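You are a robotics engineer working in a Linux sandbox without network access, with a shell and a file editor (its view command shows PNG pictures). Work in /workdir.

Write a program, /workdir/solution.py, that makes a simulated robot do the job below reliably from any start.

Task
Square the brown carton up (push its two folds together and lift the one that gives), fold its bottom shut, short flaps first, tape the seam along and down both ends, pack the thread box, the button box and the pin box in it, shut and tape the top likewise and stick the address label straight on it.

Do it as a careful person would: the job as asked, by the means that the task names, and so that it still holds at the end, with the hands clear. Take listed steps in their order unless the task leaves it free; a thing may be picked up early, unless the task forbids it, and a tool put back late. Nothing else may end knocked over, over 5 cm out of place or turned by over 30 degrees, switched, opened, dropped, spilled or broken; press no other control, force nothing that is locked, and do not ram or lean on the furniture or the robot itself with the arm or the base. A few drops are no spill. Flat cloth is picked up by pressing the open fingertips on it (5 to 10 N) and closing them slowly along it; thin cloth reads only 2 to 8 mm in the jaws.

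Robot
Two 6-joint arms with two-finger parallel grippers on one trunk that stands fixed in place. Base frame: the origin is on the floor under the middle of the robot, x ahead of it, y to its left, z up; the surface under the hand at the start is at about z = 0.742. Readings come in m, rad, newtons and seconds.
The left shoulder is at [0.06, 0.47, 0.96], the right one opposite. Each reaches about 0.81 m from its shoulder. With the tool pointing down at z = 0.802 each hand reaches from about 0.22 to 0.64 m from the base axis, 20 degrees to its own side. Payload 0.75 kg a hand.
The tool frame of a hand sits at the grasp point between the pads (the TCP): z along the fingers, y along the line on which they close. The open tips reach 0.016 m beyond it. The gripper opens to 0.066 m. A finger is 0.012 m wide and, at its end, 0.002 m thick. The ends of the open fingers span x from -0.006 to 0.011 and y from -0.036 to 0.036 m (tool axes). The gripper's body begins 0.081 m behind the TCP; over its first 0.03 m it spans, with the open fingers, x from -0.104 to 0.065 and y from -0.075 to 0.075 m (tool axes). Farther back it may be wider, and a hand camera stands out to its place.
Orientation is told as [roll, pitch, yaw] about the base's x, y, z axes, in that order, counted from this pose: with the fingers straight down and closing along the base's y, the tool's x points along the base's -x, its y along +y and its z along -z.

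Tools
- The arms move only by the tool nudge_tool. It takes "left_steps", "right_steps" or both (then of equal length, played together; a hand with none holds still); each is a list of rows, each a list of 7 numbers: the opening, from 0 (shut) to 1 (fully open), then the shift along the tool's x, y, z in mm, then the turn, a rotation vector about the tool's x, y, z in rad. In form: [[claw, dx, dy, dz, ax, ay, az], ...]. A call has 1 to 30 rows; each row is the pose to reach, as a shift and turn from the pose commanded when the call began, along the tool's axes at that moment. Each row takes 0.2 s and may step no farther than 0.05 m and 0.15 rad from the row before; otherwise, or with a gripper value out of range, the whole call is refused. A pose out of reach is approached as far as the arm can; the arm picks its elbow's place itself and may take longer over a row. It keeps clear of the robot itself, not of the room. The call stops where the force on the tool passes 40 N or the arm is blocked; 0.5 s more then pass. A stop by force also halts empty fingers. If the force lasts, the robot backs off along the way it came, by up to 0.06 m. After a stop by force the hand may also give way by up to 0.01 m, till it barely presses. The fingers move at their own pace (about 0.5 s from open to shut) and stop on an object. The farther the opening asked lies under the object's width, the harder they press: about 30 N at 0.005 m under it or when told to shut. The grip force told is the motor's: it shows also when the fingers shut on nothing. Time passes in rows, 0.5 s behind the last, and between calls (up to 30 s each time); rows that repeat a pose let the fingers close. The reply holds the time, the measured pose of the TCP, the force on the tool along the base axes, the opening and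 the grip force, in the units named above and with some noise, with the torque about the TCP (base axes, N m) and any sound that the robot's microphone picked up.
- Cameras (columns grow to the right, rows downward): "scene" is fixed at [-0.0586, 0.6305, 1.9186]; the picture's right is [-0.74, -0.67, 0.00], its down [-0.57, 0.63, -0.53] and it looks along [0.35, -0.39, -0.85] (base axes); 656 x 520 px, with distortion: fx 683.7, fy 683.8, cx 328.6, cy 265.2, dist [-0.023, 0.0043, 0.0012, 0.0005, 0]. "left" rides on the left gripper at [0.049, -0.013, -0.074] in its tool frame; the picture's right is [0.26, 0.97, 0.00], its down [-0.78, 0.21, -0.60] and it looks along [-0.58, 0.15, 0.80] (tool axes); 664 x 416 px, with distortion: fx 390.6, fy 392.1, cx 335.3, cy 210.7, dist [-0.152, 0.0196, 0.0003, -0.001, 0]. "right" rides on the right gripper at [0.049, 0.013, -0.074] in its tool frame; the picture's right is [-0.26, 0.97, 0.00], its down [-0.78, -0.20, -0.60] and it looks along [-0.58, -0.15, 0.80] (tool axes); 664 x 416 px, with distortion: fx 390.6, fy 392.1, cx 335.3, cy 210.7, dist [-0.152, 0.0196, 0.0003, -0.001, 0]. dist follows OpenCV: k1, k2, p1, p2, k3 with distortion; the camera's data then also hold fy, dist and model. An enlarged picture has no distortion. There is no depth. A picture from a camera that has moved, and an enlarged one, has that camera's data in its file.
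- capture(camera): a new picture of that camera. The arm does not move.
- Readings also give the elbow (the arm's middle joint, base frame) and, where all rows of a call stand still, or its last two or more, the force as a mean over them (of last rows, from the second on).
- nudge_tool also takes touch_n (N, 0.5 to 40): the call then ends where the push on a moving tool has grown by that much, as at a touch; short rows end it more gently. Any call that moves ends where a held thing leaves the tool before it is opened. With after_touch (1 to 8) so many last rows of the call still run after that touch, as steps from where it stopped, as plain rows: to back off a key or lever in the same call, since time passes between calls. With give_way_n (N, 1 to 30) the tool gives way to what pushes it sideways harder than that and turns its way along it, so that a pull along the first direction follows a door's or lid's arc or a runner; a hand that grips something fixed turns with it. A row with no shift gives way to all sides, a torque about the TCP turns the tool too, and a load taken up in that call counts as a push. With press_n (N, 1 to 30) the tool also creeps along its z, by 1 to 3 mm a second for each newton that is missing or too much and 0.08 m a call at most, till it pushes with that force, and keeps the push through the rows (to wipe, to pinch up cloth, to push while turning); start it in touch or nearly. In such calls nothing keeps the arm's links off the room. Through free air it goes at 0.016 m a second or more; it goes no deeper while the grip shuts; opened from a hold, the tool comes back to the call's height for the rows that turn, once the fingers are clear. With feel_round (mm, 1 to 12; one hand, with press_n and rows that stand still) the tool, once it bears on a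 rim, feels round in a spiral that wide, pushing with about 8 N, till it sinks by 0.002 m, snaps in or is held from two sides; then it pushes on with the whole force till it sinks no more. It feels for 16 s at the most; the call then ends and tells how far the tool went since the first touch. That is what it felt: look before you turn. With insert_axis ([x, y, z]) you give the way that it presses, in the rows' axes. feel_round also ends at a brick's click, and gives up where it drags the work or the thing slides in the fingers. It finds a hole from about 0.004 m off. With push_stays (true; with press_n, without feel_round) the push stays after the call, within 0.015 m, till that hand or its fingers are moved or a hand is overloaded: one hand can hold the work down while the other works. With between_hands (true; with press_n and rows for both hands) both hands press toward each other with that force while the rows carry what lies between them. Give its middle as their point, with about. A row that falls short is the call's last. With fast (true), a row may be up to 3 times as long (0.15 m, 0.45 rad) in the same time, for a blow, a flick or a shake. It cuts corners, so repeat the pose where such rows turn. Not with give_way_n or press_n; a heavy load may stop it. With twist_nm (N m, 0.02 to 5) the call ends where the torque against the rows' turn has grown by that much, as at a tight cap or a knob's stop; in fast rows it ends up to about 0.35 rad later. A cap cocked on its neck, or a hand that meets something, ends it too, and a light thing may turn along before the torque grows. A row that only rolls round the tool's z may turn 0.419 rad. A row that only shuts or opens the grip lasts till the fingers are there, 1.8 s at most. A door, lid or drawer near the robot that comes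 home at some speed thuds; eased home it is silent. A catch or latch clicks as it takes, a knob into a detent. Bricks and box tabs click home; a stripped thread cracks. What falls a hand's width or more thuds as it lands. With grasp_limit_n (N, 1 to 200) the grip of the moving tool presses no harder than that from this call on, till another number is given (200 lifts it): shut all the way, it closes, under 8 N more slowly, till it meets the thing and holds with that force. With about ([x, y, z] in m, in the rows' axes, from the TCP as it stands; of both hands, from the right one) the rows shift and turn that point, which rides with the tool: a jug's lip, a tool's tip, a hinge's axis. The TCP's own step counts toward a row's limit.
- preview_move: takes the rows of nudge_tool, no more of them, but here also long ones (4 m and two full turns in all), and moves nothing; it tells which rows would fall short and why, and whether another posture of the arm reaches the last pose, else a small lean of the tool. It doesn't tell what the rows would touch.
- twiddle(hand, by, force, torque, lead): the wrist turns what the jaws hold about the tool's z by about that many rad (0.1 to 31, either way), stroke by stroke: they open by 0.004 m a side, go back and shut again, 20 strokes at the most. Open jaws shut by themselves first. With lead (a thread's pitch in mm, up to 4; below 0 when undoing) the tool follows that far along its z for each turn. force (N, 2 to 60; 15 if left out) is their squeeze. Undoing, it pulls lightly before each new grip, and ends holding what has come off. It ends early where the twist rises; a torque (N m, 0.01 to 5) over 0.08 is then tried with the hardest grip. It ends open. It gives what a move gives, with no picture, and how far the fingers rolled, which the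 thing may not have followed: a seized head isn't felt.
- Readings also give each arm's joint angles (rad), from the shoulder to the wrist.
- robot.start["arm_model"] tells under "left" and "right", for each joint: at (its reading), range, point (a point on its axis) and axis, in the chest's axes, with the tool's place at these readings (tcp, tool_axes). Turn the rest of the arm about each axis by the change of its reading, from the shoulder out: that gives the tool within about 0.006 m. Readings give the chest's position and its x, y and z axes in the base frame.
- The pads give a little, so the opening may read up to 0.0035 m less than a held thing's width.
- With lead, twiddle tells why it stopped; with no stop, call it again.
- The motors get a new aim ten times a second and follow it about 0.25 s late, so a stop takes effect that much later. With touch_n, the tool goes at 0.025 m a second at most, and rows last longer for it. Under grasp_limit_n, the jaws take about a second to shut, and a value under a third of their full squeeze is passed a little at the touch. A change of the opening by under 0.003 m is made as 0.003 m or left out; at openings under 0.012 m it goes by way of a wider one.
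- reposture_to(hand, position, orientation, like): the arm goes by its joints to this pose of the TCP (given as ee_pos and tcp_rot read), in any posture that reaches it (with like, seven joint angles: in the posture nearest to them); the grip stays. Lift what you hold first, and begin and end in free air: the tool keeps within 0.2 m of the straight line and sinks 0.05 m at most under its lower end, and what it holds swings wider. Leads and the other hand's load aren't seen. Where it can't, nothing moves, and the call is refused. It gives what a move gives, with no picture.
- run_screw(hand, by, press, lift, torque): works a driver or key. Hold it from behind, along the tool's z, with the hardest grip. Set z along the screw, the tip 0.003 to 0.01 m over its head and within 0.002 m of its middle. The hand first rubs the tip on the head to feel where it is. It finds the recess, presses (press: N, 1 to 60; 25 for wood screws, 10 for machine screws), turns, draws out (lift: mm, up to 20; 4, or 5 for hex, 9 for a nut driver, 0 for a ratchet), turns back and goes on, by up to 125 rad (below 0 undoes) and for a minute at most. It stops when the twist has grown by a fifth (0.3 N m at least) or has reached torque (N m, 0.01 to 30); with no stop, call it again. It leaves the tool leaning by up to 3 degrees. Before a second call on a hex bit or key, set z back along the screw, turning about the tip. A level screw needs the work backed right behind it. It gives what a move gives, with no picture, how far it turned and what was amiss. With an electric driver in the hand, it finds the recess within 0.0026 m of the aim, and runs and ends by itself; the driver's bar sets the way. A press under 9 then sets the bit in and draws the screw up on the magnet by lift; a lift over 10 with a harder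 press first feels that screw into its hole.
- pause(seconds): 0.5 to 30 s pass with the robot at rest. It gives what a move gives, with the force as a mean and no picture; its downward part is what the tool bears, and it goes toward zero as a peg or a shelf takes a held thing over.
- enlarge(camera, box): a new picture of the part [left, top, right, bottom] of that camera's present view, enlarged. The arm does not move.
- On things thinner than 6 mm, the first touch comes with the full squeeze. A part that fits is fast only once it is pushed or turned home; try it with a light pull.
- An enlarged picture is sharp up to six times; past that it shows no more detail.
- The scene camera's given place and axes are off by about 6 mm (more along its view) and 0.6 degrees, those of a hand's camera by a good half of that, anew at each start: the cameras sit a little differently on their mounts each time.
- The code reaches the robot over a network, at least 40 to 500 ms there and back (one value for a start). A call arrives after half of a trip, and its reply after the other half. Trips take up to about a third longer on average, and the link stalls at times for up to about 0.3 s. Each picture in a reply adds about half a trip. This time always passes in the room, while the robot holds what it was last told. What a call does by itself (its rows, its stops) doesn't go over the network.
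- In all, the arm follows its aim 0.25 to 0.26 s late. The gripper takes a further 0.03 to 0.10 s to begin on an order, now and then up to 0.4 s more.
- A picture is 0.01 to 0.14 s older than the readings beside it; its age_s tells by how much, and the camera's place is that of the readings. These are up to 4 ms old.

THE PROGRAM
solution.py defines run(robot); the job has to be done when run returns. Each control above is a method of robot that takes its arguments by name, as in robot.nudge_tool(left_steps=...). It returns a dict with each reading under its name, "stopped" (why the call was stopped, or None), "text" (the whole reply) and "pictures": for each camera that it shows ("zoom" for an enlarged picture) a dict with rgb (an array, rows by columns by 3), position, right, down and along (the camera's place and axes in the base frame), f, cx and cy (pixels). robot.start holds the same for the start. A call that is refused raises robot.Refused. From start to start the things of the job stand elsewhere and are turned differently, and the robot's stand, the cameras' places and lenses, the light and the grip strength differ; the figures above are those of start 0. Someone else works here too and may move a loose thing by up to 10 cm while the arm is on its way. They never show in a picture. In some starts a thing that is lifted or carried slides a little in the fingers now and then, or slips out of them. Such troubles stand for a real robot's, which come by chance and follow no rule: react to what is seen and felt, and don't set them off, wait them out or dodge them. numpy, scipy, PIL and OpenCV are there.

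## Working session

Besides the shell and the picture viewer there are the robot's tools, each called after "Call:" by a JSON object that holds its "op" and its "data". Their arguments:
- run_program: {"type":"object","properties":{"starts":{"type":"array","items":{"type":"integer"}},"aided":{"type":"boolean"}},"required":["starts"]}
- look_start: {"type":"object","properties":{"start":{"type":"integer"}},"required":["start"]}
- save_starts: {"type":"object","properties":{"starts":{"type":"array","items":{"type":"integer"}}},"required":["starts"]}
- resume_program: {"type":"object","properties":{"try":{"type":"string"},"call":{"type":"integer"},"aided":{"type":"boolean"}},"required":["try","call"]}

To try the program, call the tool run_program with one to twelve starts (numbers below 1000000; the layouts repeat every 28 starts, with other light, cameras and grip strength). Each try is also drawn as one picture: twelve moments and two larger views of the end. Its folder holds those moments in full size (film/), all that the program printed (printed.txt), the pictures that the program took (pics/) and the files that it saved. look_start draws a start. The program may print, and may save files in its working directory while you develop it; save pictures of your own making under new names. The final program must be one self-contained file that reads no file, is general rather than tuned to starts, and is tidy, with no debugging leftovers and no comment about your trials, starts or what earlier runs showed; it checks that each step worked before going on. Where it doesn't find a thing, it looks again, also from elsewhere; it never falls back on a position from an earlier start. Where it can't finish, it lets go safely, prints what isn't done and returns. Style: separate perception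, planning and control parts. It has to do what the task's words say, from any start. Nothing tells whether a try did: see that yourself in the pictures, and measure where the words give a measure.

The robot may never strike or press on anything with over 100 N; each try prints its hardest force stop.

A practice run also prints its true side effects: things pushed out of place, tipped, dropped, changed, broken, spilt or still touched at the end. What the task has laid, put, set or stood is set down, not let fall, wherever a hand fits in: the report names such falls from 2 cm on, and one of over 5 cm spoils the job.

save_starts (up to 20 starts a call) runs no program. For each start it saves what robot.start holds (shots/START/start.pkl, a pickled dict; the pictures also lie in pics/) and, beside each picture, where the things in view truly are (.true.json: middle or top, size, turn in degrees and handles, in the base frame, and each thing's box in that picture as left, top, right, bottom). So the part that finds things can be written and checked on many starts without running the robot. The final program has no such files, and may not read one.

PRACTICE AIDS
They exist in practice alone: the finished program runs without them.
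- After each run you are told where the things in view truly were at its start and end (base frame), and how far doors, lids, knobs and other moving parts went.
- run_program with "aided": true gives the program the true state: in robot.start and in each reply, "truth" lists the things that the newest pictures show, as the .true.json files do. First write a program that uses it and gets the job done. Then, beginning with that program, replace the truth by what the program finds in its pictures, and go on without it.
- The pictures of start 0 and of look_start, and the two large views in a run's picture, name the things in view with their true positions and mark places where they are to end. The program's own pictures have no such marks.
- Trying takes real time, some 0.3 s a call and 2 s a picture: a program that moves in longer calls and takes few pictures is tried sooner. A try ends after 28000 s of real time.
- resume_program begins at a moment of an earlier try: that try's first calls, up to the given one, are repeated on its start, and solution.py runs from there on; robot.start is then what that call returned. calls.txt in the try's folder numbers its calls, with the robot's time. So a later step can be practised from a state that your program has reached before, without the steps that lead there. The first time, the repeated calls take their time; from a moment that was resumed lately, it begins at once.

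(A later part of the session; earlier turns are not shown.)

Call:
{"op": "run_program", "data": {"starts": [168,172,173,174,177,179,180,183,184,188,189,192]}}

```text
start 168: the program ran to its end; ended at 1225 s after 618 calls; force stops 0; side effects: none; picture: runs/113_start168/film.png
truly, at the start (base frame, m): brown carton middle [0.413, 0.12, 0.744], turned -90.0 degrees; thread box middle [0.337, 0.288, 0.758], turned 83.0 degrees; brown carton inside top [0.371, 0.12, 0.815], turned -90.0 degrees; button box middle [0.541, 0.365, 0.756], turned -105.0 degrees; pin box middle [0.332, 0.458, 0.753], turned 19.0 degrees; address label middle [0.343, -0.24, 0.815], turned -90.0 degrees; brown carton back bottom flap middle [0.329, -0.02, 0.753], turned to 0.0 degrees (shut 90.0, open 0.0); brown carton right bottom flap middle [0.333, -0.05, 0.746], turned to -0.0 degrees (shut 90.0, open 0.0); brown carton back wall middle [0.413, -0.02, 0.753], turned to 178.0 degrees (shut 90.0, open 0.0); brown carton right wall middle [0.413, -0.05, 0.746], turned to 2.0 degrees (shut 90.0, open 0.0); brown carton front bottom flap middle [0.329, 0.12, 0.744], turned to 0.0 degrees (shut 90.0, open 0.0); brown carton left bottom flap middle [0.333, 0.15, 0.75], turned to 0.0 degrees (shut 90.0, open 0.0); brown carton back top flap middle [0.497, -0.02, 0.753], turned to 0.0 degrees (shut 90.0, open 0.0); label feeder middle [0.376, -0.24, 0.777], turned -90.0 degrees; brown carton left wall middle [0.413, 0.15, 0.75], turned to 2.0 degrees (shut 90.0, open 0.0); brown carton right top flap middle [0.493, -0.05, 0.746], turned to -0.0 degrees (shut 90.0, open 0.0)
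truly, at the end (base frame, m): brown carton middle [0.43, 0.032, 0.792], turned -16.0 degrees; address label middle [0.424, -0.009, 0.842], turned -107.0 degrees; label feeder middle [0.376, -0.24, 0.777], turned -90.0 degrees; blue tape gun middle [0.557, -0.304, 0.769], turned 93.0 degrees; brown carton back wall middle [0.391, -0.107, 0.792], turned to 90.2 degrees (shut 90.0, open 0.0); brown carton back top flap middle [0.401, -0.072, 0.84], turned to 90.2 degrees (shut 90.0, open 0.0)
truly, parts that move: brown carton back bottom flap turns from 90 (shut) to 0 (open) degrees: 0 at the start, -1.3 to 90.3 on the way, 90 at the end; brown carton right bottom flap turns from 90 (shut) to 0 (open) degrees: -0 at the start, -0 to 142.7 on the way, 89.7 at the end; brown carton back wall turns from 90 (shut) to 0 (open) degrees: 178 at the start, 45 to 178 on the way, 90.2 at the end; brown carton right wall turns from 90 (shut) to 0 (open) degrees: 2 at the start, 2 to 135 on the way, 89.8 at the end; brown carton front bottom flap turns from 90 (shut) to 0 (open) degrees: 0 at the start, -0.7 to 90.3 on the way, 90 at the end; brown carton left bottom flap turns from 90 (shut) to 0 (open) degrees: 0 at the start, 0 to 144.5 on the way, 89.7 at the end; brown carton back top flap turns from 90 (shut) to 0 (open) degrees: 0 at the start, -1.4 to 90.3 on the way, 90.2 at the end; brown carton left wall turns from 90 (shut) to 0 (open) degrees: 2 at the start, 2 to 135 on the way, 89.8 at the end
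The carton is packed, taped and labelled.

start 172: the program ran to its end; ended at 1429 s after 649 calls; force stops 0; side effects: none; picture: runs/113_start172/film.png
truly, at the start (base frame, m): brown carton middle [0.466, 0.037, 0.744], turned -82.0 degrees; thread box middle [0.488, 0.397, 0.757], turned 72.0 degrees; brown carton inside top [0.424, 0.031, 0.815], turned -82.0 degrees; button box middle [0.475, 0.237, 0.756], turned 97.0 degrees; pin box middle [0.607, 0.308, 0.753], turned 127.0 degrees; address label middle [0.385, -0.329, 0.815], turned -86.0 degrees; brown carton back bottom flap middle [0.401, -0.113, 0.753], turned to 0.0 degrees (shut 90.0, open 0.0); brown carton right bottom flap middle [0.409, -0.143, 0.746], turned to -0.0 degrees (shut 90.0, open 0.0); brown carton front bottom flap middle [0.383, 0.025, 0.744], turned to 0.0 degrees (shut 90.0, open 0.0); brown carton left bottom flap middle [0.383, 0.056, 0.75], turned to 0.0 degrees (shut 90.0, open 0.0); brown carton back wall middle [0.484, -0.102, 0.753], turned to 178.0 degrees (shut 90.0, open 0.0); brown carton right wall middle [0.488, -0.132, 0.746], turned to 2.0 degrees (shut 90.0, open 0.0); brown carton left wall middle [0.462, 0.066, 0.75], turned to 2.0 degrees (shut 90.0, open 0.0); brown carton back top flap middle [0.568, -0.091, 0.753], turned to 0.0 degrees (shut 90.0, open 0.0); brown carton right top flap middle [0.568, -0.121, 0.746], turned to -0.0 degrees (shut 90.0, open 0.0); label feeder middle [0.418, -0.326, 0.777], turned -86.0 degrees
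truly, at the end (base frame, m): brown carton middle [0.494, -0.021, 0.792], turned -28.0 degrees; address label middle [0.477, -0.059, 0.842], turned -119.0 degrees; label feeder middle [0.418, -0.327, 0.777], turned -86.0 degrees; brown carton back wall middle [0.426, -0.148, 0.792], turned to 90.4 degrees (shut 90.0, open 0.0); brown carton back top flap middle [0.443, -0.117, 0.84], turned to 90.2 degrees (shut 90.0, open 0.0); blue tape gun middle [0.646, -0.359, 0.769], turned 89.0 degrees; brown carton right top flap middle [0.518, -0.116, 0.836], turned to 90.0 degrees (shut 90.0, open 0.0)
truly, parts that move: brown carton back bottom flap turns from 90 (shut) to 0 (open) degrees: 0 at the start, -3.1 to 90.4 on the way, 90 at the end; brown carton right bottom flap turns from 90 (shut) to 0 (open) degrees: -0 at the start, -0 to 149.1 on the way, 89.7 at the end; brown carton front bottom flap turns from 90 (shut) to 0 (open) degrees: 0 at the start, -2.8 to 90.3 on the way, 90 at the end; brown carton left bottom flap turns from 90 (shut) to 0 (open) degrees: 0 at the start, 0 to 144.1 on the way, 89.7 at the end; brown carton back wall turns from 90 (shut) to 0 (open) degrees: 178 at the start, 45 to 178 on the way, 90.4 at the end; brown carton right wall turns from 90 (shut) to 0 (open) degrees: 2 at the start, 2 to 135 on the way, 89.6 at the end; brown carton left wall turns from 90 (shut) to 0 (open) degrees: 2 at the start, 2 to 135 on the way, 89.6 at the end; brown carton back top flap turns from 90 (shut) to 0 (open) degrees: 0 at the start, -4.1 to 90.3 on the way, 90.2 at the end
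The carton is packed, taped and labelled.

start 173: the program ran to its end; ended at 1330 s after 710 calls; force stops 0; side effects: none; picture: runs/113_start173/film.png
truly, at the start (base frame, m): brown carton middle [0.474, 0.097, 0.744], turned -90.0 degrees; thread box middle [0.363, 0.42, 0.757], turned -123.0 degrees; brown carton inside top [0.432, 0.097, 0.815], turned -90.0 degrees; button box middle [0.523, 0.374, 0.756], turned -177.0 degrees; pin box middle [0.364, 0.3, 0.753], turned 126.0 degrees; address label middle [0.35, -0.284, 0.815], turned -70.0 degrees; brown carton back bottom flap middle [0.391, -0.043, 0.753], turned to 0.0 degrees (shut 90.0, open 0.0); brown carton back wall middle [0.475, -0.043, 0.753], turned to 178.0 degrees (shut 90.0, open 0.0); brown carton front bottom flap middle [0.39, 0.097, 0.744], turned to 0.0 degrees (shut 90.0, open 0.0); brown carton left bottom flap middle [0.394, 0.127, 0.75], turned to 0.0 degrees (shut 90.0, open 0.0); label feeder middle [0.382, -0.273, 0.777], turned -70.0 degrees; brown carton left wall middle [0.473, 0.127, 0.75], turned to 2.0 degrees (shut 90.0, open 0.0); brown carton back top flap middle [0.559, -0.042, 0.753], turned to 0.0 degrees (shut 90.0, open 0.0); brown carton left top flap middle [0.553, 0.128, 0.75], turned to 0.0 degrees (shut 90.0, open 0.0); brown carton front top flap middle [0.558, 0.098, 0.744], turned to 0.0 degrees (shut 90.0, open 0.0); carton leaflet middle [0.71, 0.117, 0.873], turned -92.0 degrees
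truly, at the end (base frame, m): brown carton middle [0.439, 0.033, 0.792], turned -14.0 degrees; button box middle [0.36, 0.005, 0.765], turned 74.0 degrees; address label middle [0.432, -0.003, 0.842], turned -104.0 degrees; label feeder middle [0.382, -0.273, 0.777], turned -70.0 degrees; blue tape gun middle [0.565, -0.331, 0.769], turned 111.0 degrees; brown carton back wall middle [0.403, -0.106, 0.792], turned to 89.3 degrees (shut 90.0, open 0.0); brown carton back top flap middle [0.412, -0.071, 0.84], turned to 90.2 degrees (shut 90.0, open 0.0)
truly, parts that move: brown carton back bottom flap turns from 90 (shut) to 0 (open) degrees: 0 at the start, -0.7 to 90.3 on the way, 90 at the end; brown carton back wall turns from 90 (shut) to 0 (open) degrees: 178 at the start, 45 to 178 on the way, 89.3 at the end; brown carton front bottom flap turns from 90 (shut) to 0 (open) degrees: 0 at the start, -0.4 to 90.3 on the way, 90 at the end; brown carton left bottom flap turns from 90 (shut) to 0 (open) degrees: 0 at the start, 0 to 143.9 on the way, 89.7 at the end; brown carton left wall turns from 90 (shut) to 0 (open) degrees: 2 at the start, 2 to 135 on the way, 90.7 at the end; brown carton back top flap turns from 90 (shut) to 0 (open) degrees: 0 at the start, -0.2 to 90.3 on the way, 90.2 at the end; brown carton left top flap turns from 90 (shut) to 0 (open) degrees: 0 at the start, -0.2 to 139.8 on the way, 90 at the end; brown carton front top flap turns from 90 (shut) to 0 (open) degrees: 0 at the start, 0 to 90.3 on the way, 90.3 at the end
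Trying again, as the left hand cannot reach [0.518 0.375 0.802].
The carton is packed, taped and labelled.

start 174: the program ran to its end; ended at 1535 s after 714 calls; force stops 0; side effects: none; picture: runs/113_start174/film.png
truly, at the start (base frame, m): brown carton middle [0.413, 0.17, 0.744], turned -90.0 degrees; thread box middle [0.368, 0.398, 0.757], turned 104.0 degrees; brown carton inside top [0.371, 0.17, 0.815], turned -90.0 degrees; button box middle [0.541, 0.32, 0.757], turned -49.0 degrees; pin box middle [0.307, 0.529, 0.753], turned -128.0 degrees; address label middle [0.343, -0.19, 0.815], turned -90.0 degrees; brown carton back bottom flap middle [0.329, 0.03, 0.753], turned to 0.0 degrees (shut 90.0, open 0.0); brown carton right bottom flap middle [0.333, 0.0, 0.746], turned to -0.0 degrees (shut 90.0, open 0.0); brown carton back wall middle [0.413, 0.03, 0.753], turned to 178.0 degrees (shut 90.0, open 0.0); brown carton front bottom flap middle [0.329, 0.17, 0.744], turned to 0.0 degrees (shut 90.0, open 0.0); brown carton right wall middle [0.413, 0.0, 0.746], turned to 2.0 degrees (shut 90.0, open 0.0); brown carton left bottom flap middle [0.333, 0.2, 0.75], turned to 0.0 degrees (shut 90.0, open 0.0); brown carton left wall middle [0.413, 0.2, 0.75], turned to 2.0 degrees (shut 90.0, open 0.0); brown carton back top flap middle [0.497, 0.03, 0.753], turned to 0.0 degrees (shut 90.0, open 0.0); brown carton right top flap middle [0.493, 0.0, 0.746], turned to -0.0 degrees (shut 90.0, open 0.0); label feeder middle [0.376, -0.19, 0.777], turned -90.0 degrees
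truly, at the end (base frame, m): brown carton middle [0.433, 0.059, 0.792], turned -16.0 degrees; address label middle [0.429, 0.02, 0.842], turned -107.0 degrees; label feeder middle [0.376, -0.19, 0.777], turned -90.0 degrees; blue tape gun middle [0.545, -0.253, 0.769], turned 96.0 degrees
truly, parts that move: brown carton back bottom flap turns from 90 (shut) to 0 (open) degrees: 0 at the start, 0 to 90.3 on the way, 90 at the end; brown carton right bottom flap turns from 90 (shut) to 0 (open) degrees: -0 at the start, -0 to 144.6 on the way, 89.7 at the end; brown carton back wall turns from 90 (shut) to 0 (open) degrees: 178 at the start, 45 to 178 on the way, 90.7 at the end; brown carton front bottom flap turns from 90 (shut) to 0 (open) degrees: 0 at the start, 0 to 90.3 on the way, 90 at the end; brown carton right wall turns from 90 (shut) to 0 (open) degrees: 2 at the start, 2 to 135 on the way, 89.3 at the end; brown carton left bottom flap turns from 90 (shut) to 0 (open) degrees: 0 at the start, 0 to 144.2 on the way, 89.7 at the end; brown carton left wall turns from 90 (shut) to 0 (open) degrees: 2 at the start, 2 to 135 on the way, 89.3 at the end; brown carton back top flap turns from 90 (shut) to 0 (open) degrees: 0 at the start, -11.9 to 90.3 on the way, 90.2 at the end
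Trying again, as stopped in row 3 (left hand): the arm was blocked; the commanded pose is now the measured one.
Trying again, as a hand was held up.
The carton is packed, taped and labelled.

start 177: the program ran to its end; ended at 1293 s after 617 calls; force stops 0; side effects: none; picture: runs/113_start177/film.png
truly, at the start (base frame, m): brown carton middle [0.413, 0.12, 0.744], turned -90.0 degrees; thread box middle [0.346, 0.338, 0.757], turned -160.0 degrees; brown carton inside top [0.371, 0.12, 0.815], turned -90.0 degrees; button box middle [0.539, 0.32, 0.756], turned 105.0 degrees; pin box middle [0.447, 0.436, 0.753], turned -121.0 degrees; address label middle [0.343, -0.24, 0.815], turned -90.0 degrees; brown carton back bottom flap middle [0.329, -0.02, 0.753], turned to 0.0 degrees (shut 90.0, open 0.0); brown carton front bottom flap middle [0.329, 0.12, 0.744], turned to 0.0 degrees (shut 90.0, open 0.0); brown carton back wall middle [0.413, -0.02, 0.753], turned to 178.0 degrees (shut 90.0, open 0.0); brown carton left bottom flap middle [0.333, 0.15, 0.75], turned to 0.0 degrees (shut 90.0, open 0.0); brown carton left wall middle [0.413, 0.15, 0.75], turned to 2.0 degrees (shut 90.0, open 0.0); brown carton back top flap middle [0.497, -0.02, 0.753], turned to 0.0 degrees (shut 90.0, open 0.0); brown carton front top flap middle [0.497, 0.12, 0.744], turned to 0.0 degrees (shut 90.0, open 0.0); brown carton left top flap middle [0.493, 0.15, 0.75], turned to 0.0 degrees (shut 90.0, open 0.0); label feeder middle [0.376, -0.24, 0.777], turned -90.0 degrees; blue tape gun middle [0.552, -0.306, 0.769], turned 93.0 degrees
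truly, at the end (base frame, m): brown carton middle [0.437, 0.026, 0.792], turned -19.0 degrees; button box middle [0.355, 0.005, 0.765], turned 72.0 degrees; address label middle [0.426, -0.01, 0.842], turned -109.0 degrees; label feeder middle [0.376, -0.24, 0.777], turned -90.0 degrees; blue tape gun middle [0.545, -0.309, 0.769], turned 94.0 degrees; brown carton back wall middle [0.39, -0.11, 0.792], turned to 89.9 degrees (shut 90.0, open 0.0); brown carton back top flap middle [0.402, -0.076, 0.84], turned to 90.2 degrees (shut 90.0, open 0.0)
truly, parts that move: brown carton back bottom flap turns from 90 (shut) to 0 (open) degrees: 0 at the start, -1.5 to 90.3 on the way, 90 at the end; brown carton front bottom flap turns from 90 (shut) to 0 (open) degrees: 0 at the start, -2.3 to 90.3 on the way, 90 at the end; brown carton back wall turns from 90 (shut) to 0 (open) degrees: 178 at the start, 45 to 178 on the way, 89.9 at the end; brown carton left bottom flap turns from 90 (shut) to 0 (open) degrees: 0 at the start, 0 to 144.4 on the way, 89.7 at the end; brown carton left wall turns from 90 (shut) to 0 (open) degrees: 2 at the start, 2 to 135 on the way, 90.1 at the end; brown carton back top flap turns from 90 (shut) to 0 (open) degrees: 0 at the start, -1.2 to 90.3 on the way, 90.2 at the end; brown carton front top flap turns from 90 (shut) to 0 (open) degrees: 0 at the start, -0.3 to 90.3 on the way, 90.3 at the end; brown carton left top flap turns from 90 (shut) to 0 (open) degrees: 0 at the start, 0 to 139.8 on the way, 90 at the end
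The carton is packed, taped and labelled.

start 179: the program ran to its end; ended at 1524 s after 633 calls; force stops 0; side effects: none; picture: runs/113_start179/film.png
truly, at the start (base frame, m): brown carton middle [0.425, 0.1, 0.744], turned -102.0 degrees; thread box middle [0.327, 0.366, 0.757], turned -145.0 degrees; brown carton inside top [0.384, 0.109, 0.815], turned -102.0 degrees; button box middle [0.549, 0.343, 0.756], turned -131.0 degrees; pin box middle [0.442, 0.343, 0.753], turned -115.0 degrees; address label middle [0.317, -0.251, 0.815], turned -114.0 degrees; brown carton back bottom flap middle [0.314, -0.019, 0.753], turned to 0.0 degrees (shut 90.0, open 0.0); brown carton back wall middle [0.396, -0.037, 0.753], turned to 178.0 degrees (shut 90.0, open 0.0); brown carton front bottom flap middle [0.343, 0.118, 0.744], turned to 0.0 degrees (shut 90.0, open 0.0); brown carton left bottom flap middle [0.353, 0.146, 0.75], turned to 0.0 degrees (shut 90.0, open 0.0); brown carton back top flap middle [0.478, -0.054, 0.753], turned to 0.0 degrees (shut 90.0, open 0.0); brown carton left wall middle [0.432, 0.129, 0.75], turned to 2.0 degrees (shut 90.0, open 0.0); label feeder middle [0.347, -0.264, 0.777], turned -114.0 degrees; brown carton front top flap middle [0.507, 0.082, 0.744], turned to 0.0 degrees (shut 90.0, open 0.0); brown carton left top flap middle [0.51, 0.113, 0.75], turned to 0.0 degrees (shut 90.0, open 0.0)
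truly, at the end (base frame, m): brown carton middle [0.43, 0.029, 0.792], turned -18.0 degrees; address label middle [0.424, -0.01, 0.842], turned -109.0 degrees; label feeder middle [0.347, -0.264, 0.777], turned -114.0 degrees; blue tape gun middle [0.593, -0.327, 0.769], turned 96.0 degrees; brown carton back wall middle [0.386, -0.107, 0.792], turned to 90.1 degrees (shut 90.0, open 0.0); brown carton back top flap middle [0.397, -0.073, 0.84], turned to 90.2 degrees (shut 90.0, open 0.0)
truly, parts that move: brown carton back bottom flap turns from 90 (shut) to 0 (open) degrees: 0 at the start, -0.6 to 90.3 on the way, 90 at the end; brown carton back wall turns from 90 (shut) to 0 (open) degrees: 178 at the start, 45 to 178 on the way, 90.1 at the end; brown carton front bottom flap turns from 90 (shut) to 0 (open) degrees: 0 at the start, 0 to 90.3 on the way, 90 at the end; brown carton left bottom flap turns from 90 (shut) to 0 (open) degrees: 0 at the start, 0 to 144.2 on the way, 89.7 at the end; brown carton back top flap turns from 90 (shut) to 0 (open) degrees: 0 at the start, -1.9 to 90.3 on the way, 90.2 at the end; brown carton left wall turns from 90 (shut) to 0 (open) degrees: 2 at the start, 2 to 135 on the way, 89.9 at the end; brown carton front top flap turns from 90 (shut) to 0 (open) degrees: 0 at the start, 0 to 90.3 on the way, 90.3 at the end; brown carton left top flap turns from 90 (shut) to 0 (open) degrees: 0 at the start, -0.1 to 139.9 on the way, 90 at the end
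Trying again, as stopped in row 3 (left hand): the held thing left the tool; the commanded pose is now the measured one.
The carton is packed, taped and labelled.

start 180: the program ran to its end; ended at 1278 s after 586 calls; force stops 0; side effects: none; picture: runs/113_start180/film.png
truly, at the start (base frame, m): thread box middle [0.392, 0.268, 0.757], turned -172.0 degrees; brown carton inside top [0.26, 0.053, 0.815], turned -84.0 degrees; button box middle [0.34, 0.375, 0.756], turned 145.0 degrees; pin box middle [0.509, 0.275, 0.753], turned 97.0 degrees; address label middle [0.311, -0.326, 0.815], turned -87.0 degrees; brown carton back wall middle [0.315, -0.082, 0.753], turned to 178.0 degrees (shut 90.0, open 0.0); brown carton back bottom flap middle [0.232, -0.09, 0.753], turned to 0.0 degrees (shut 90.0, open 0.0); brown carton right wall middle [0.318, -0.112, 0.746], turned to 2.0 degrees (shut 90.0, open 0.0); brown carton right bottom flap middle [0.238, -0.119, 0.746], turned to -0.0 degrees (shut 90.0, open 0.0); brown carton back top flap middle [0.398, -0.074, 0.753], turned to 0.0 degrees (shut 90.0, open 0.0); brown carton left top flap middle [0.378, 0.095, 0.75], turned to 0.0 degrees (shut 90.0, open 0.0); brown carton right top flap middle [0.397, -0.104, 0.746], turned to -0.0 degrees (shut 90.0, open 0.0); brown carton front bottom flap middle [0.218, 0.049, 0.744], turned to 0.0 degrees (shut 90.0, open 0.0); brown carton left wall middle [0.299, 0.087, 0.75], turned to 2.0 degrees (shut 90.0, open 0.0); brown carton left bottom flap middle [0.219, 0.08, 0.75], turned to 0.0 degrees (shut 90.0, open 0.0); brown carton front top flap middle [0.385, 0.065, 0.744], turned to 0.0 degrees (shut 90.0, open 0.0)
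truly, at the end (base frame, m): brown carton middle [0.435, 0.004, 0.792], turned -27.0 degrees; address label middle [0.42, -0.033, 0.842], turned -118.0 degrees; label feeder middle [0.344, -0.325, 0.777], turned -87.0 degrees; blue tape gun middle [0.555, -0.363, 0.769], turned 83.0 degrees; brown carton back wall middle [0.369, -0.124, 0.792], turned to 90.1 degrees (shut 90.0, open 0.0); brown carton back top flap middle [0.385, -0.092, 0.84], turned to 90.2 degrees (shut 90.0, open 0.0); brown carton right top flap middle [0.461, -0.09, 0.836], turned to 90.0 degrees (shut 90.0, open 0.0)
truly, parts that move: brown carton back wall turns from 90 (shut) to 0 (open) degrees: 178 at the start, 45 to 178 on the way, 90.1 at the end; brown carton back bottom flap turns from 90 (shut) to 0 (open) degrees: 0 at the start, 0 to 90.3 on the way, 90 at the end; brown carton right wall turns from 90 (shut) to 0 (open) degrees: 2 at the start, 2 to 135 on the way, 89.9 at the end; brown carton right bottom flap turns from 90 (shut) to 0 (open) degrees: -0 at the start, -0 to 142.6 on the way, 89.7 at the end; brown carton back top flap turns from 90 (shut) to 0 (open) degrees: 0 at the start, -0.4 to 90.3 on the way, 90.2 at the end; brown carton left top flap turns from 90 (shut) to 0 (open) degrees: 0 at the start, -0.3 to 139.8 on the way, 90 at the end; brown carton right top flap turns from 90 (shut) to 0 (open) degrees: -0 at the start, -0 to 137.8 on the way, 90 at the end; brown carton front bottom flap turns from 90 (shut) to 0 (open) degrees: 0 at the start, 0 to 90.3 on the way, 90 at the end
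The carton is packed, taped and labelled.

start 183: the program ran to its end; ended at 1408 s after 599 calls; force stops 0; side effects: none; picture: runs/113_start183/film.png
truly, at the start (base frame, m): brown carton middle [0.463, 0.07, 0.744], turned -90.0 degrees; thread box middle [0.415, 0.301, 0.757], turned -29.0 degrees; brown carton inside top [0.421, 0.07, 0.815], turned -90.0 degrees; button box middle [0.637, 0.262, 0.756], turned -46.0 degrees; pin box middle [0.379, 0.451, 0.753], turned -121.0 degrees; address label middle [0.354, -0.325, 0.815], turned -98.0 degrees; brown carton back bottom flap middle [0.378, -0.069, 0.753], turned to 0.0 degrees (shut 90.0, open 0.0); brown carton left wall middle [0.463, 0.1, 0.75], turned to 2.0 degrees (shut 90.0, open 0.0); brown carton left bottom flap middle [0.383, 0.101, 0.75], turned to 0.0 degrees (shut 90.0, open 0.0); brown carton front bottom flap middle [0.379, 0.07, 0.744], turned to 0.0 degrees (shut 90.0, open 0.0); brown carton back wall middle [0.462, -0.07, 0.753], turned to 178.0 degrees (shut 90.0, open 0.0); brown carton left top flap middle [0.543, 0.1, 0.75], turned to 0.0 degrees (shut 90.0, open 0.0); brown carton front top flap middle [0.547, 0.069, 0.744], turned to 0.0 degrees (shut 90.0, open 0.0); label feeder middle [0.387, -0.329, 0.777], turned -98.0 degrees; brown carton back top flap middle [0.546, -0.07, 0.753], turned to 0.0 degrees (shut 90.0, open 0.0)
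truly, at the end (base frame, m): brown carton middle [0.486, -0.028, 0.792], turned -27.0 degrees; address label middle [0.472, -0.066, 0.842], turned -117.0 degrees; label feeder middle [0.387, -0.329, 0.777], turned -98.0 degrees; blue tape gun middle [0.57, -0.4, 0.769], turned 97.0 degrees; brown carton back wall middle [0.421, -0.156, 0.792], turned to 89.9 degrees (shut 90.0, open 0.0); brown carton back top flap middle [0.437, -0.124, 0.84], turned to 90.2 degrees (shut 90.0, open 0.0); brown carton right top flap middle [0.513, -0.122, 0.836], turned to 90.0 degrees (shut 90.0, open 0.0)
truly, parts that move: brown carton back bottom flap turns from 90 (shut) to 0 (open) degrees: 0 at the start, 0 to 90.3 on the way, 90 at the end; brown carton left wall turns from 90 (shut) to 0 (open) degrees: 2 at the start, 2 to 135 on the way, 90 at the end; brown carton left bottom flap turns from 90 (shut) to 0 (open) degrees: 0 at the start, 0 to 144.5 on the way, 89.7 at the end; brown carton front bottom flap turns from 90 (shut) to 0 (open) degrees: 0 at the start, 0 to 90.3 on the way, 90 at the end; brown carton back wall turns from 90 (shut) to 0 (open) degrees: 178 at the start, 45 to 178 on the way, 89.9 at the end; brown carton left top flap turns from 90 (shut) to 0 (open) degrees: 0 at the start, -4.1 to 139.7 on the way, 90 at the end; brown carton front top flap turns from 90 (shut) to 0 (open) degrees: 0 at the start, -0.1 to 90.3 on the way, 90.3 at the end; brown carton back top flap turns from 90 (shut) to 0 (open) degrees: 0 at the start, -0.8 to 90.3 on the way, 90.2 at the end
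The carton is packed, taped and labelled.

start 184: the program ran to its end; ended at 1444 s after 860 calls; force stops 0; side effects: none; picture: runs/113_start184/film.png
truly, at the start (base frame, m): brown carton middle [0.432, 0.172, 0.744], turned -93.0 degrees; thread box middle [0.305, 0.376, 0.757], turned 69.0 degrees; brown carton inside top [0.39, 0.174, 0.815], turned -93.0 degrees; button box middle [0.297, 0.492, 0.756], turned -89.0 degrees; pin box middle [0.434, 0.391, 0.753], turned -114.0 degrees; address label middle [0.347, -0.192, 0.815], turned -96.0 degrees; brown carton back bottom flap middle [0.342, 0.036, 0.753], turned to 0.0 degrees (shut 90.0, open 0.0); brown carton back wall middle [0.425, 0.033, 0.753], turned to 178.0 degrees (shut 90.0, open 0.0); brown carton front bottom flap middle [0.348, 0.176, 0.744], turned to 0.0 degrees (shut 90.0, open 0.0); brown carton left bottom flap middle [0.353, 0.206, 0.75], turned to 0.0 degrees (shut 90.0, open 0.0); brown carton left wall middle [0.433, 0.202, 0.75], turned to 2.0 degrees (shut 90.0, open 0.0); brown carton back top flap middle [0.509, 0.029, 0.753], turned to 0.0 degrees (shut 90.0, open 0.0); label feeder middle [0.379, -0.195, 0.777], turned -96.0 degrees; brown carton front top flap middle [0.515, 0.168, 0.744], turned to 0.0 degrees (shut 90.0, open 0.0); brown carton left top flap middle [0.513, 0.199, 0.75], turned to 0.0 degrees (shut 90.0, open 0.0)
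truly, at the end (base frame, m): brown carton middle [0.458, 0.104, 0.792], turned -108.0 degrees; button box middle [0.352, 0.496, 0.781], turned -157.0 degrees; pin box middle [0.504, 0.43, 0.753], turned -174.0 degrees; address label middle [0.347, -0.192, 0.815], turned -96.0 degrees; label feeder middle [0.379, -0.195, 0.777], turned -96.0 degrees; blue tape gun middle [0.594, -0.288, 0.769], turned 91.0 degrees; brown carton right top flap middle [0.358, 0.026, 0.872], turned to 0.1 degrees (shut 90.0, open 0.0); brown carton left top flap middle [0.419, 0.22, 0.872], turned to 0.2 degrees (shut 90.0, open 0.0); brown carton left wall middle [0.419, 0.22, 0.792], turned to 87.2 degrees (shut 90.0, open 0.0); brown carton front top flap middle [0.458, 0.104, 0.876], turned to -0.5 degrees (shut 90.0, open 0.0)
truly, parts that move: brown carton back bottom flap turns from 90 (shut) to 0 (open) degrees: 0 at the start, 0 to 90.3 on the way, 90.3 at the end; brown carton back wall turns from 90 (shut) to 0 (open) degrees: 178 at the start, 45 to 178 on the way, 92.8 at the end; brown carton front bottom flap turns from 90 (shut) to 0 (open) degrees: 0 at the start, 0 to 90.3 on the way, 90.2 at the end; brown carton left bottom flap turns from 90 (shut) to 0 (open) degrees: 0 at the start, -0.1 to 144 on the way, 89.9 at the end; brown carton left wall turns from 90 (shut) to 0 (open) degrees: 2 at the start, 2 to 135 on the way, 87.2 at the end; brown carton back top flap turns from 90 (shut) to 0 (open) degrees: 0 at the start, -13.1 to 3.3 on the way, 0.5 at the end; brown carton front top flap turns from 90 (shut) to 0 (open) degrees: 0 at the start, -1.4 to 8.1 on the way, -0.5 at the end; brown carton left top flap turns from 90 (shut) to 0 (open) degrees: 0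 at the start, 0 to 0.2 on the way, 0.2 at the end
Trying again, as stopped in row 3 (left hand): the arm was blocked; the commanded pose is now the measured one.
Trying again, as a hand was held up.
Trying again, as stopped in row 11 (left hand): the held thing left the tool; the commanded pose is now the measured one.
Trying again, as stopped in row 14 (left hand): the held thing left the tool; the commanded pose is now the measured one.
Trying again, as the button box is not to be found.
Trying again, as the button box is not to be found.
Trying again, as the button box is not to be found.
Trying again, as the button box is not to be found.
Trying again, as the button box is not to be found.
Stopped, as the button box is not to be found. Not done: packing the boxes, turning it round, shutting its top, taping its top, sticking the label on, tidying up.

start 188: the program ran to its end; ended at 1230 s after 593 calls; force stops 0; side effects: none; picture: runs/113_start188/film.png
truly, at the start (base frame, m): brown carton middle [0.427, 0.07, 0.744], turned -111.0 degrees; thread box middle [0.412, 0.32, 0.757], turned 95.0 degrees; brown carton inside top [0.388, 0.085, 0.815], turned -111.0 degrees; button box middle [0.527, 0.343, 0.756], turned -68.0 degrees; pin box middle [0.456, 0.449, 0.753], turned 63.0 degrees; address label middle [0.329, -0.238, 0.815], turned -119.0 degrees; brown carton back bottom flap middle [0.299, -0.031, 0.753], turned to 0.0 degrees (shut 90.0, open 0.0); brown carton back wall middle [0.378, -0.061, 0.753], turned to 178.0 degrees (shut 90.0, open 0.0); brown carton left bottom flap middle [0.363, 0.126, 0.75], turned to 0.0 degrees (shut 90.0, open 0.0); brown carton left wall middle [0.438, 0.098, 0.75], turned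 to 2.0 degrees (shut 90.0, open 0.0); brown carton front bottom flap middle [0.349, 0.1, 0.744], turned to 0.0 degrees (shut 90.0, open 0.0); brown carton back top flap middle [0.456, -0.091, 0.753], turned to 0.0 degrees (shut 90.0, open 0.0); brown carton left top flap middle [0.513, 0.069, 0.75], turned to 0.0 degrees (shut 90.0, open 0.0); label feeder middle [0.357, -0.254, 0.777], turned -119.0 degrees; brown carton front top flap middle [0.506, 0.04, 0.744], turned to 0.0 degrees (shut 90.0, open 0.0); carton leaflet middle [0.766, 0.178, 0.873], turned -94.0 degrees
truly, at the end (base frame, m): brown carton middle [0.436, 0.031, 0.792], turned -16.0 degrees; button box middle [0.354, 0.009, 0.765], turned -106.0 degrees; address label middle [0.43, -0.008, 0.842], turned -106.0 degrees; label feeder middle [0.357, -0.254, 0.777], turned -119.0 degrees; brown carton back wall middle [0.394, -0.106, 0.792], turned to 89.3 degrees (shut 90.0, open 0.0); blue tape gun middle [0.623, -0.319, 0.769], turned 77.0 degrees; brown carton back top flap middle [0.404, -0.072, 0.84], turned to 90.2 degrees (shut 90.0, open 0.0)
truly, parts that move: brown carton back bottom flap turns from 90 (shut) to 0 (open) degrees: 0 at the start, 0 to 90.3 on the way, 90 at the end; brown carton back wall turns from 90 (shut) to 0 (open) degrees: 178 at the start, 45 to 178 on the way, 89.3 at the end; brown carton left bottom flap turns from 90 (shut) to 0 (open) degrees: 0 at the start, 0 to 144.5 on the way, 89.7 at the end; brown carton left wall turns from 90 (shut) to 0 (open) degrees: 2 at the start, 2 to 135 on the way, 90.7 at the end; brown carton front bottom flap turns from 90 (shut) to 0 (open) degrees: 0 at the start, 0 to 90.4 on the way, 90 at the end; brown carton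 back top flap turns from 90 (shut) to 0 (open) degrees: 0 at the start, -0.9 to 90.3 on the way, 90.2 at the end; brown carton left top flap turns from 90 (shut) to 0 (open) degrees: 0 at the start, -0.8 to 139.8 on the way, 90 at the end; brown carton front top flap turns from 90 (shut) to 0 (open) degrees: 0 at the start, -0.7 to 90.3 on the way, 90.3 at the end
The carton is packed, taped and labelled.

start 189: the program ran to its end; ended at 1412 s after 660 calls; force stops 0; side effects: none; picture: runs/113_start189/film.png
truly, at the start (base frame, m): brown carton middle [0.461, 0.106, 0.744], turned -89.0 degrees; thread box middle [0.598, 0.343, 0.757], turned 9.0 degrees; brown carton inside top [0.419, 0.105, 0.815], turned -89.0 degrees; button box middle [0.494, 0.413, 0.756], turned -100.0 degrees; pin box middle [0.425, 0.315, 0.753], turned -156.0 degrees; address label middle [0.408, -0.269, 0.815], turned -75.0 degrees; brown carton back bottom flap middle [0.38, -0.036, 0.753], turned to 0.0 degrees (shut 90.0, open 0.0); brown carton left bottom flap middle [0.381, 0.134, 0.75], turned to 0.0 degrees (shut 90.0, open 0.0); brown carton back wall middle [0.464, -0.034, 0.753], turned to 178.0 degrees (shut 90.0, open 0.0); brown carton front bottom flap middle [0.377, 0.104, 0.744], turned to 0.0 degrees (shut 90.0, open 0.0); brown carton left wall middle [0.46, 0.136, 0.75], turned to 2.0 degrees (shut 90.0, open 0.0); label feeder middle [0.44, -0.261, 0.777], turned -75.0 degrees; brown carton left top flap middle [0.54, 0.137, 0.75], turned to 0.0 degrees (shut 90.0, open 0.0); brown carton back top flap middle [0.548, -0.032, 0.753], turned to 0.0 degrees (shut 90.0, open 0.0); brown carton front top flap middle [0.545,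 0.107, 0.744], turned to 0.0 degrees (shut 90.0, open 0.0)
truly, at the end (base frame, m): brown carton middle [0.526, -0.033, 0.792], turned -27.0 degrees; address label middle [0.513, -0.073, 0.842], turned -118.0 degrees; label feeder middle [0.44, -0.261, 0.777], turned -75.0 degrees; brown carton back wall middle [0.461, -0.161, 0.792], turned to 90.6 degrees (shut 90.0, open 0.0); brown carton back top flap middle [0.477, -0.13, 0.84], turned to 90.2 degrees (shut 90.0, open 0.0); blue tape gun middle [0.64, -0.324, 0.769], turned 100.0 degrees
truly, parts that move: brown carton back bottom flap turns from 90 (shut) to 0 (open) degrees: 0 at the start, 0 to 90.4 on the way, 90 at the end; brown carton left bottom flap turns from 90 (shut) to 0 (open) degrees: 0 at the start, -0.2 to 144.2 on the way, 89.8 at the end; brown carton back wall turns from 90 (shut) to 0 (open) degrees: 178 at the start, 45 to 178 on the way, 90.6 at the end; brown carton front bottom flap turns from 90 (shut) to 0 (open) degrees: 0 at the start, 0 to 90.3 on the way, 90 at the end; brown carton left wall turns from 90 (shut) to 0 (open) degrees: 2 at the start, 2 to 135 on the way, 89.4 at the end; brown carton left top flap turns from 90 (shut) to 0 (open) degrees: 0 at the start, -7.2 to 138.2 on the way, 90 at the end; brown carton back top flap turns from 90 (shut) to 0 (open) degrees: 0 at the start, -3.2 to 90.3 on the way, 90.2 at the end; brown carton front top flap turns from 90 (shut) to 0 (open) degrees: 0 at the start, -1.8 to 90.3 on the way, 90.3 at the end
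Trying again, as a hand was held up.
The carton is packed, taped and labelled.

start 192: the program ran to its end; ended at 1377 s after 640 calls; force stops 0; side effects: none; picture: runs/113_start192/film.png
truly, at the start (base frame, m): brown carton middle [0.467, 0.08, 0.744], turned -95.0 degrees; thread box middle [0.459, 0.338, 0.757], turned -37.0 degrees; brown carton inside top [0.425, 0.083, 0.815], turned -95.0 degrees; button box middle [0.512, 0.441, 0.756], turned -15.0 degrees; pin box middle [0.678, 0.293, 0.753], turned 172.0 degrees; address label middle [0.414, -0.247, 0.815], turned -86.0 degrees; brown carton back bottom flap middle [0.372, -0.053, 0.753], turned to 0.0 degrees (shut 90.0, open 0.0); brown carton right bottom flap middle [0.374, -0.083, 0.746], turned to -0.0 degrees (shut 90.0, open 0.0); brown carton front bottom flap middle [0.383, 0.087, 0.744], turned to 0.0 degrees (shut 90.0, open 0.0); brown carton left bottom flap middle [0.39, 0.116, 0.75], turned to 0.0 degrees (shut 90.0, open 0.0); brown carton back wall middle [0.456, -0.06, 0.753], turned to 178.0 degrees (shut 90.0, open 0.0); brown carton right wall middle [0.453, -0.09, 0.746], turned to 2.0 degrees (shut 90.0, open 0.0); brown carton left wall middle [0.469, 0.11, 0.75], turned to 2.0 degrees (shut 90.0, open 0.0); brown carton back top flap middle [0.539, -0.066, 0.753], turned to 0.0 degrees (shut 90.0, open 0.0); brown carton right top flap middle [0.533, -0.096, 0.746], turned to -0.0 degrees (shut 90.0, open 0.0); label feeder middle [0.447, -0.245, 0.777], turned -86.0 degrees
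truly, at the end (base frame, m): brown carton middle [0.511, -0.005, 0.792], turned -26.0 degrees; address label middle [0.498, -0.042, 0.842], turned -116.0 degrees; label feeder middle [0.447, -0.245, 0.777], turned -86.0 degrees; brown carton back wall middle [0.451, -0.136, 0.792], turned to 90.8 degrees (shut 90.0, open 0.0); brown carton back top flap middle [0.466, -0.104, 0.84], turned to 90.2 degrees (shut 90.0, open 0.0); blue tape gun middle [0.651, -0.34, 0.769], turned 87.0 degrees
truly, parts that move: brown carton back bottom flap turns from 90 (shut) to 0 (open) degrees: 0 at the start, 0 to 90.3 on the way, 90 at the end; brown carton right bottom flap turns from 90 (shut) to 0 (open) degrees: -0 at the start, -0 to 144.8 on the way, 89.7 at the end; brown carton front bottom flap turns from 90 (shut) to 0 (open) degrees: 0 at the start, 0 to 90.3 on the way, 90 at the end; brown carton left bottom flap turns from 90 (shut) to 0 (open) degrees: 0 at the start, 0 to 144 on the way, 89.7 at the end; brown carton back wall turns from 90 (shut) to 0 (open) degrees: 178 at the start, 45 to 178 on the way, 90.8 at the end; brown carton right wall turns from 90 (shut) to 0 (open) degrees: 2 at the start, 2 to 135 on the way, 89.2 at the end; brown carton left wall turns from 90 (shut) to 0 (open) degrees: 2 at the start, 2 to 135 on the way, 89.2 at the end; brown carton back top flap turns from 90 (shut) to 0 (open) degrees: 0 at the start, -1.9 to 90.3 on the way, 90.2 at the end
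The carton is packed, taped and labelled.
```

```bash
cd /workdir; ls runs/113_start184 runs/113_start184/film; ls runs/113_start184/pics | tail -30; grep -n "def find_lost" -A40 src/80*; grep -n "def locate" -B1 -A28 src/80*
```

```text
runs/113_start184:
calls.txt
film
film.png
pics
printed.txt
solution.py

runs/113_start184/film:
00_0s.png
01_55s.png
02_125s.png
03_196s.png
04_310s.png
05_475s.png
06_731s.png
07_895s.png
08_1015s.png
09_1130s.png
10_1303s.png
11_1444s.png
881_zoom.json
881_zoom.png
883_left.json
883_left.png
884_zoom.json
884_zoom.png
886_left.json
886_left.png
887_zoom.json
887_zoom.png
890_scene.json
890_scene.png
891_zoom.json
891_zoom.png
892_zoom.json
892_zoom.png
893_zoom.json
893_zoom.png
895_left.json
895_left.png
897_left.json
897_left.png
899_right.json
899_right.png
901_right.json
901_right.png
903_left.json
903_left.png
904_zoom.json
904_zoom.png
91:def find_lost(place, names):
92-    """Looks for those of the named things that are neither in a hand nor at a known place."""
93-    for name in names:
94-        if name not in (*place.things, *(place.arms[side].holding for side in SIDES)):
95-            place.tumbled.add(name)
96-            locate(place, name, scan(place))
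97-
98-
99-def has_moved(place, name, views, tolerance=0.004):
100-    """Looks whether a thing still lies where it was taken to lie."""
101-    before = place.things[name]
102-    after = locate(place, name, views)
103-    return norm(after.p - before.p) > tolerance or abs(turned_by(name, before, after)) > 7
104-
105-
106-def turned_by(name, before, after):
107-    return wrap(heading(after.R[:, 0]) - heading(before.R[:, 0]), KINDS[name].period)
108-
109-
110-def last_look(place, name, views, path):
111-    """A path to a thing, shifted to where the views show it; None if it has moved far."""
112-    before = place.things[name]
113-    if has_moved(place, name, views, 0.01):
114-        return None
115-    after = place.things[name]
116-    change = turn(Z, turned_by(name, before, after))
117-    return [goal._replace(p=after.p + change @ (goal.p - before.p), R=change @ goal.R)
118-            for goal in path]
119-
120-
121-def survey(place):
122-    views, doubtful = scan(place), []
123-    for name in KINDS:
124-        thing, sure = recognise(place, name, views)
125-        if sure:
126-            place.things[name] = thing
127-        else:
128-            doubtful.append(name)
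129-    for name in doubtful:
130-        locate(place, name, views)
131-    del place.fixtures["clutter"]
69-
70:def locate(place, name, views):
71-    """Finds a thing on the table in the views; failing that, looks again from elsewhere."""
72-    radius = KINDS[name].radius
73-    thing, sure = recognise(place, name, views)
74-    for attempt in range(2 * len(LOOKS)):
75-        if sure:
76-            break
77-        if attempt % len(LOOKS) == 2:
78-            views = scan(place)
79-            place.tumbled.add(name)
80-        else:
81-            side, direction = LEFT if thing.p[1] > 0 else RIGHT, LOOKS[attempt % len(LOOKS)]
82-            views = [place.look(side, thing.p, radius, direction, 0.2 + radius / 2),
83-                     place.close_view(thing.p, radius + 0.1)] + views[:1] * (attempt > 0)
84-        thing, sure = recognise(place, name, views)
85-    if not sure:
86-        raise Trouble(f"the {name} is not to be found")
87-    place.things[name] = thing
88-    return thing
89-
90-
91-def find_lost(place, names):
92-    """Looks for those of the named things that are neither in a hand nor at a known place."""
93-    for name in names:
94-        if name not in (*place.things, *(place.arms[side].holding for side in SIDES)):
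95-            place.tumbled.add(name)
96-            locate(place, name, scan(place))
97-
98-
```

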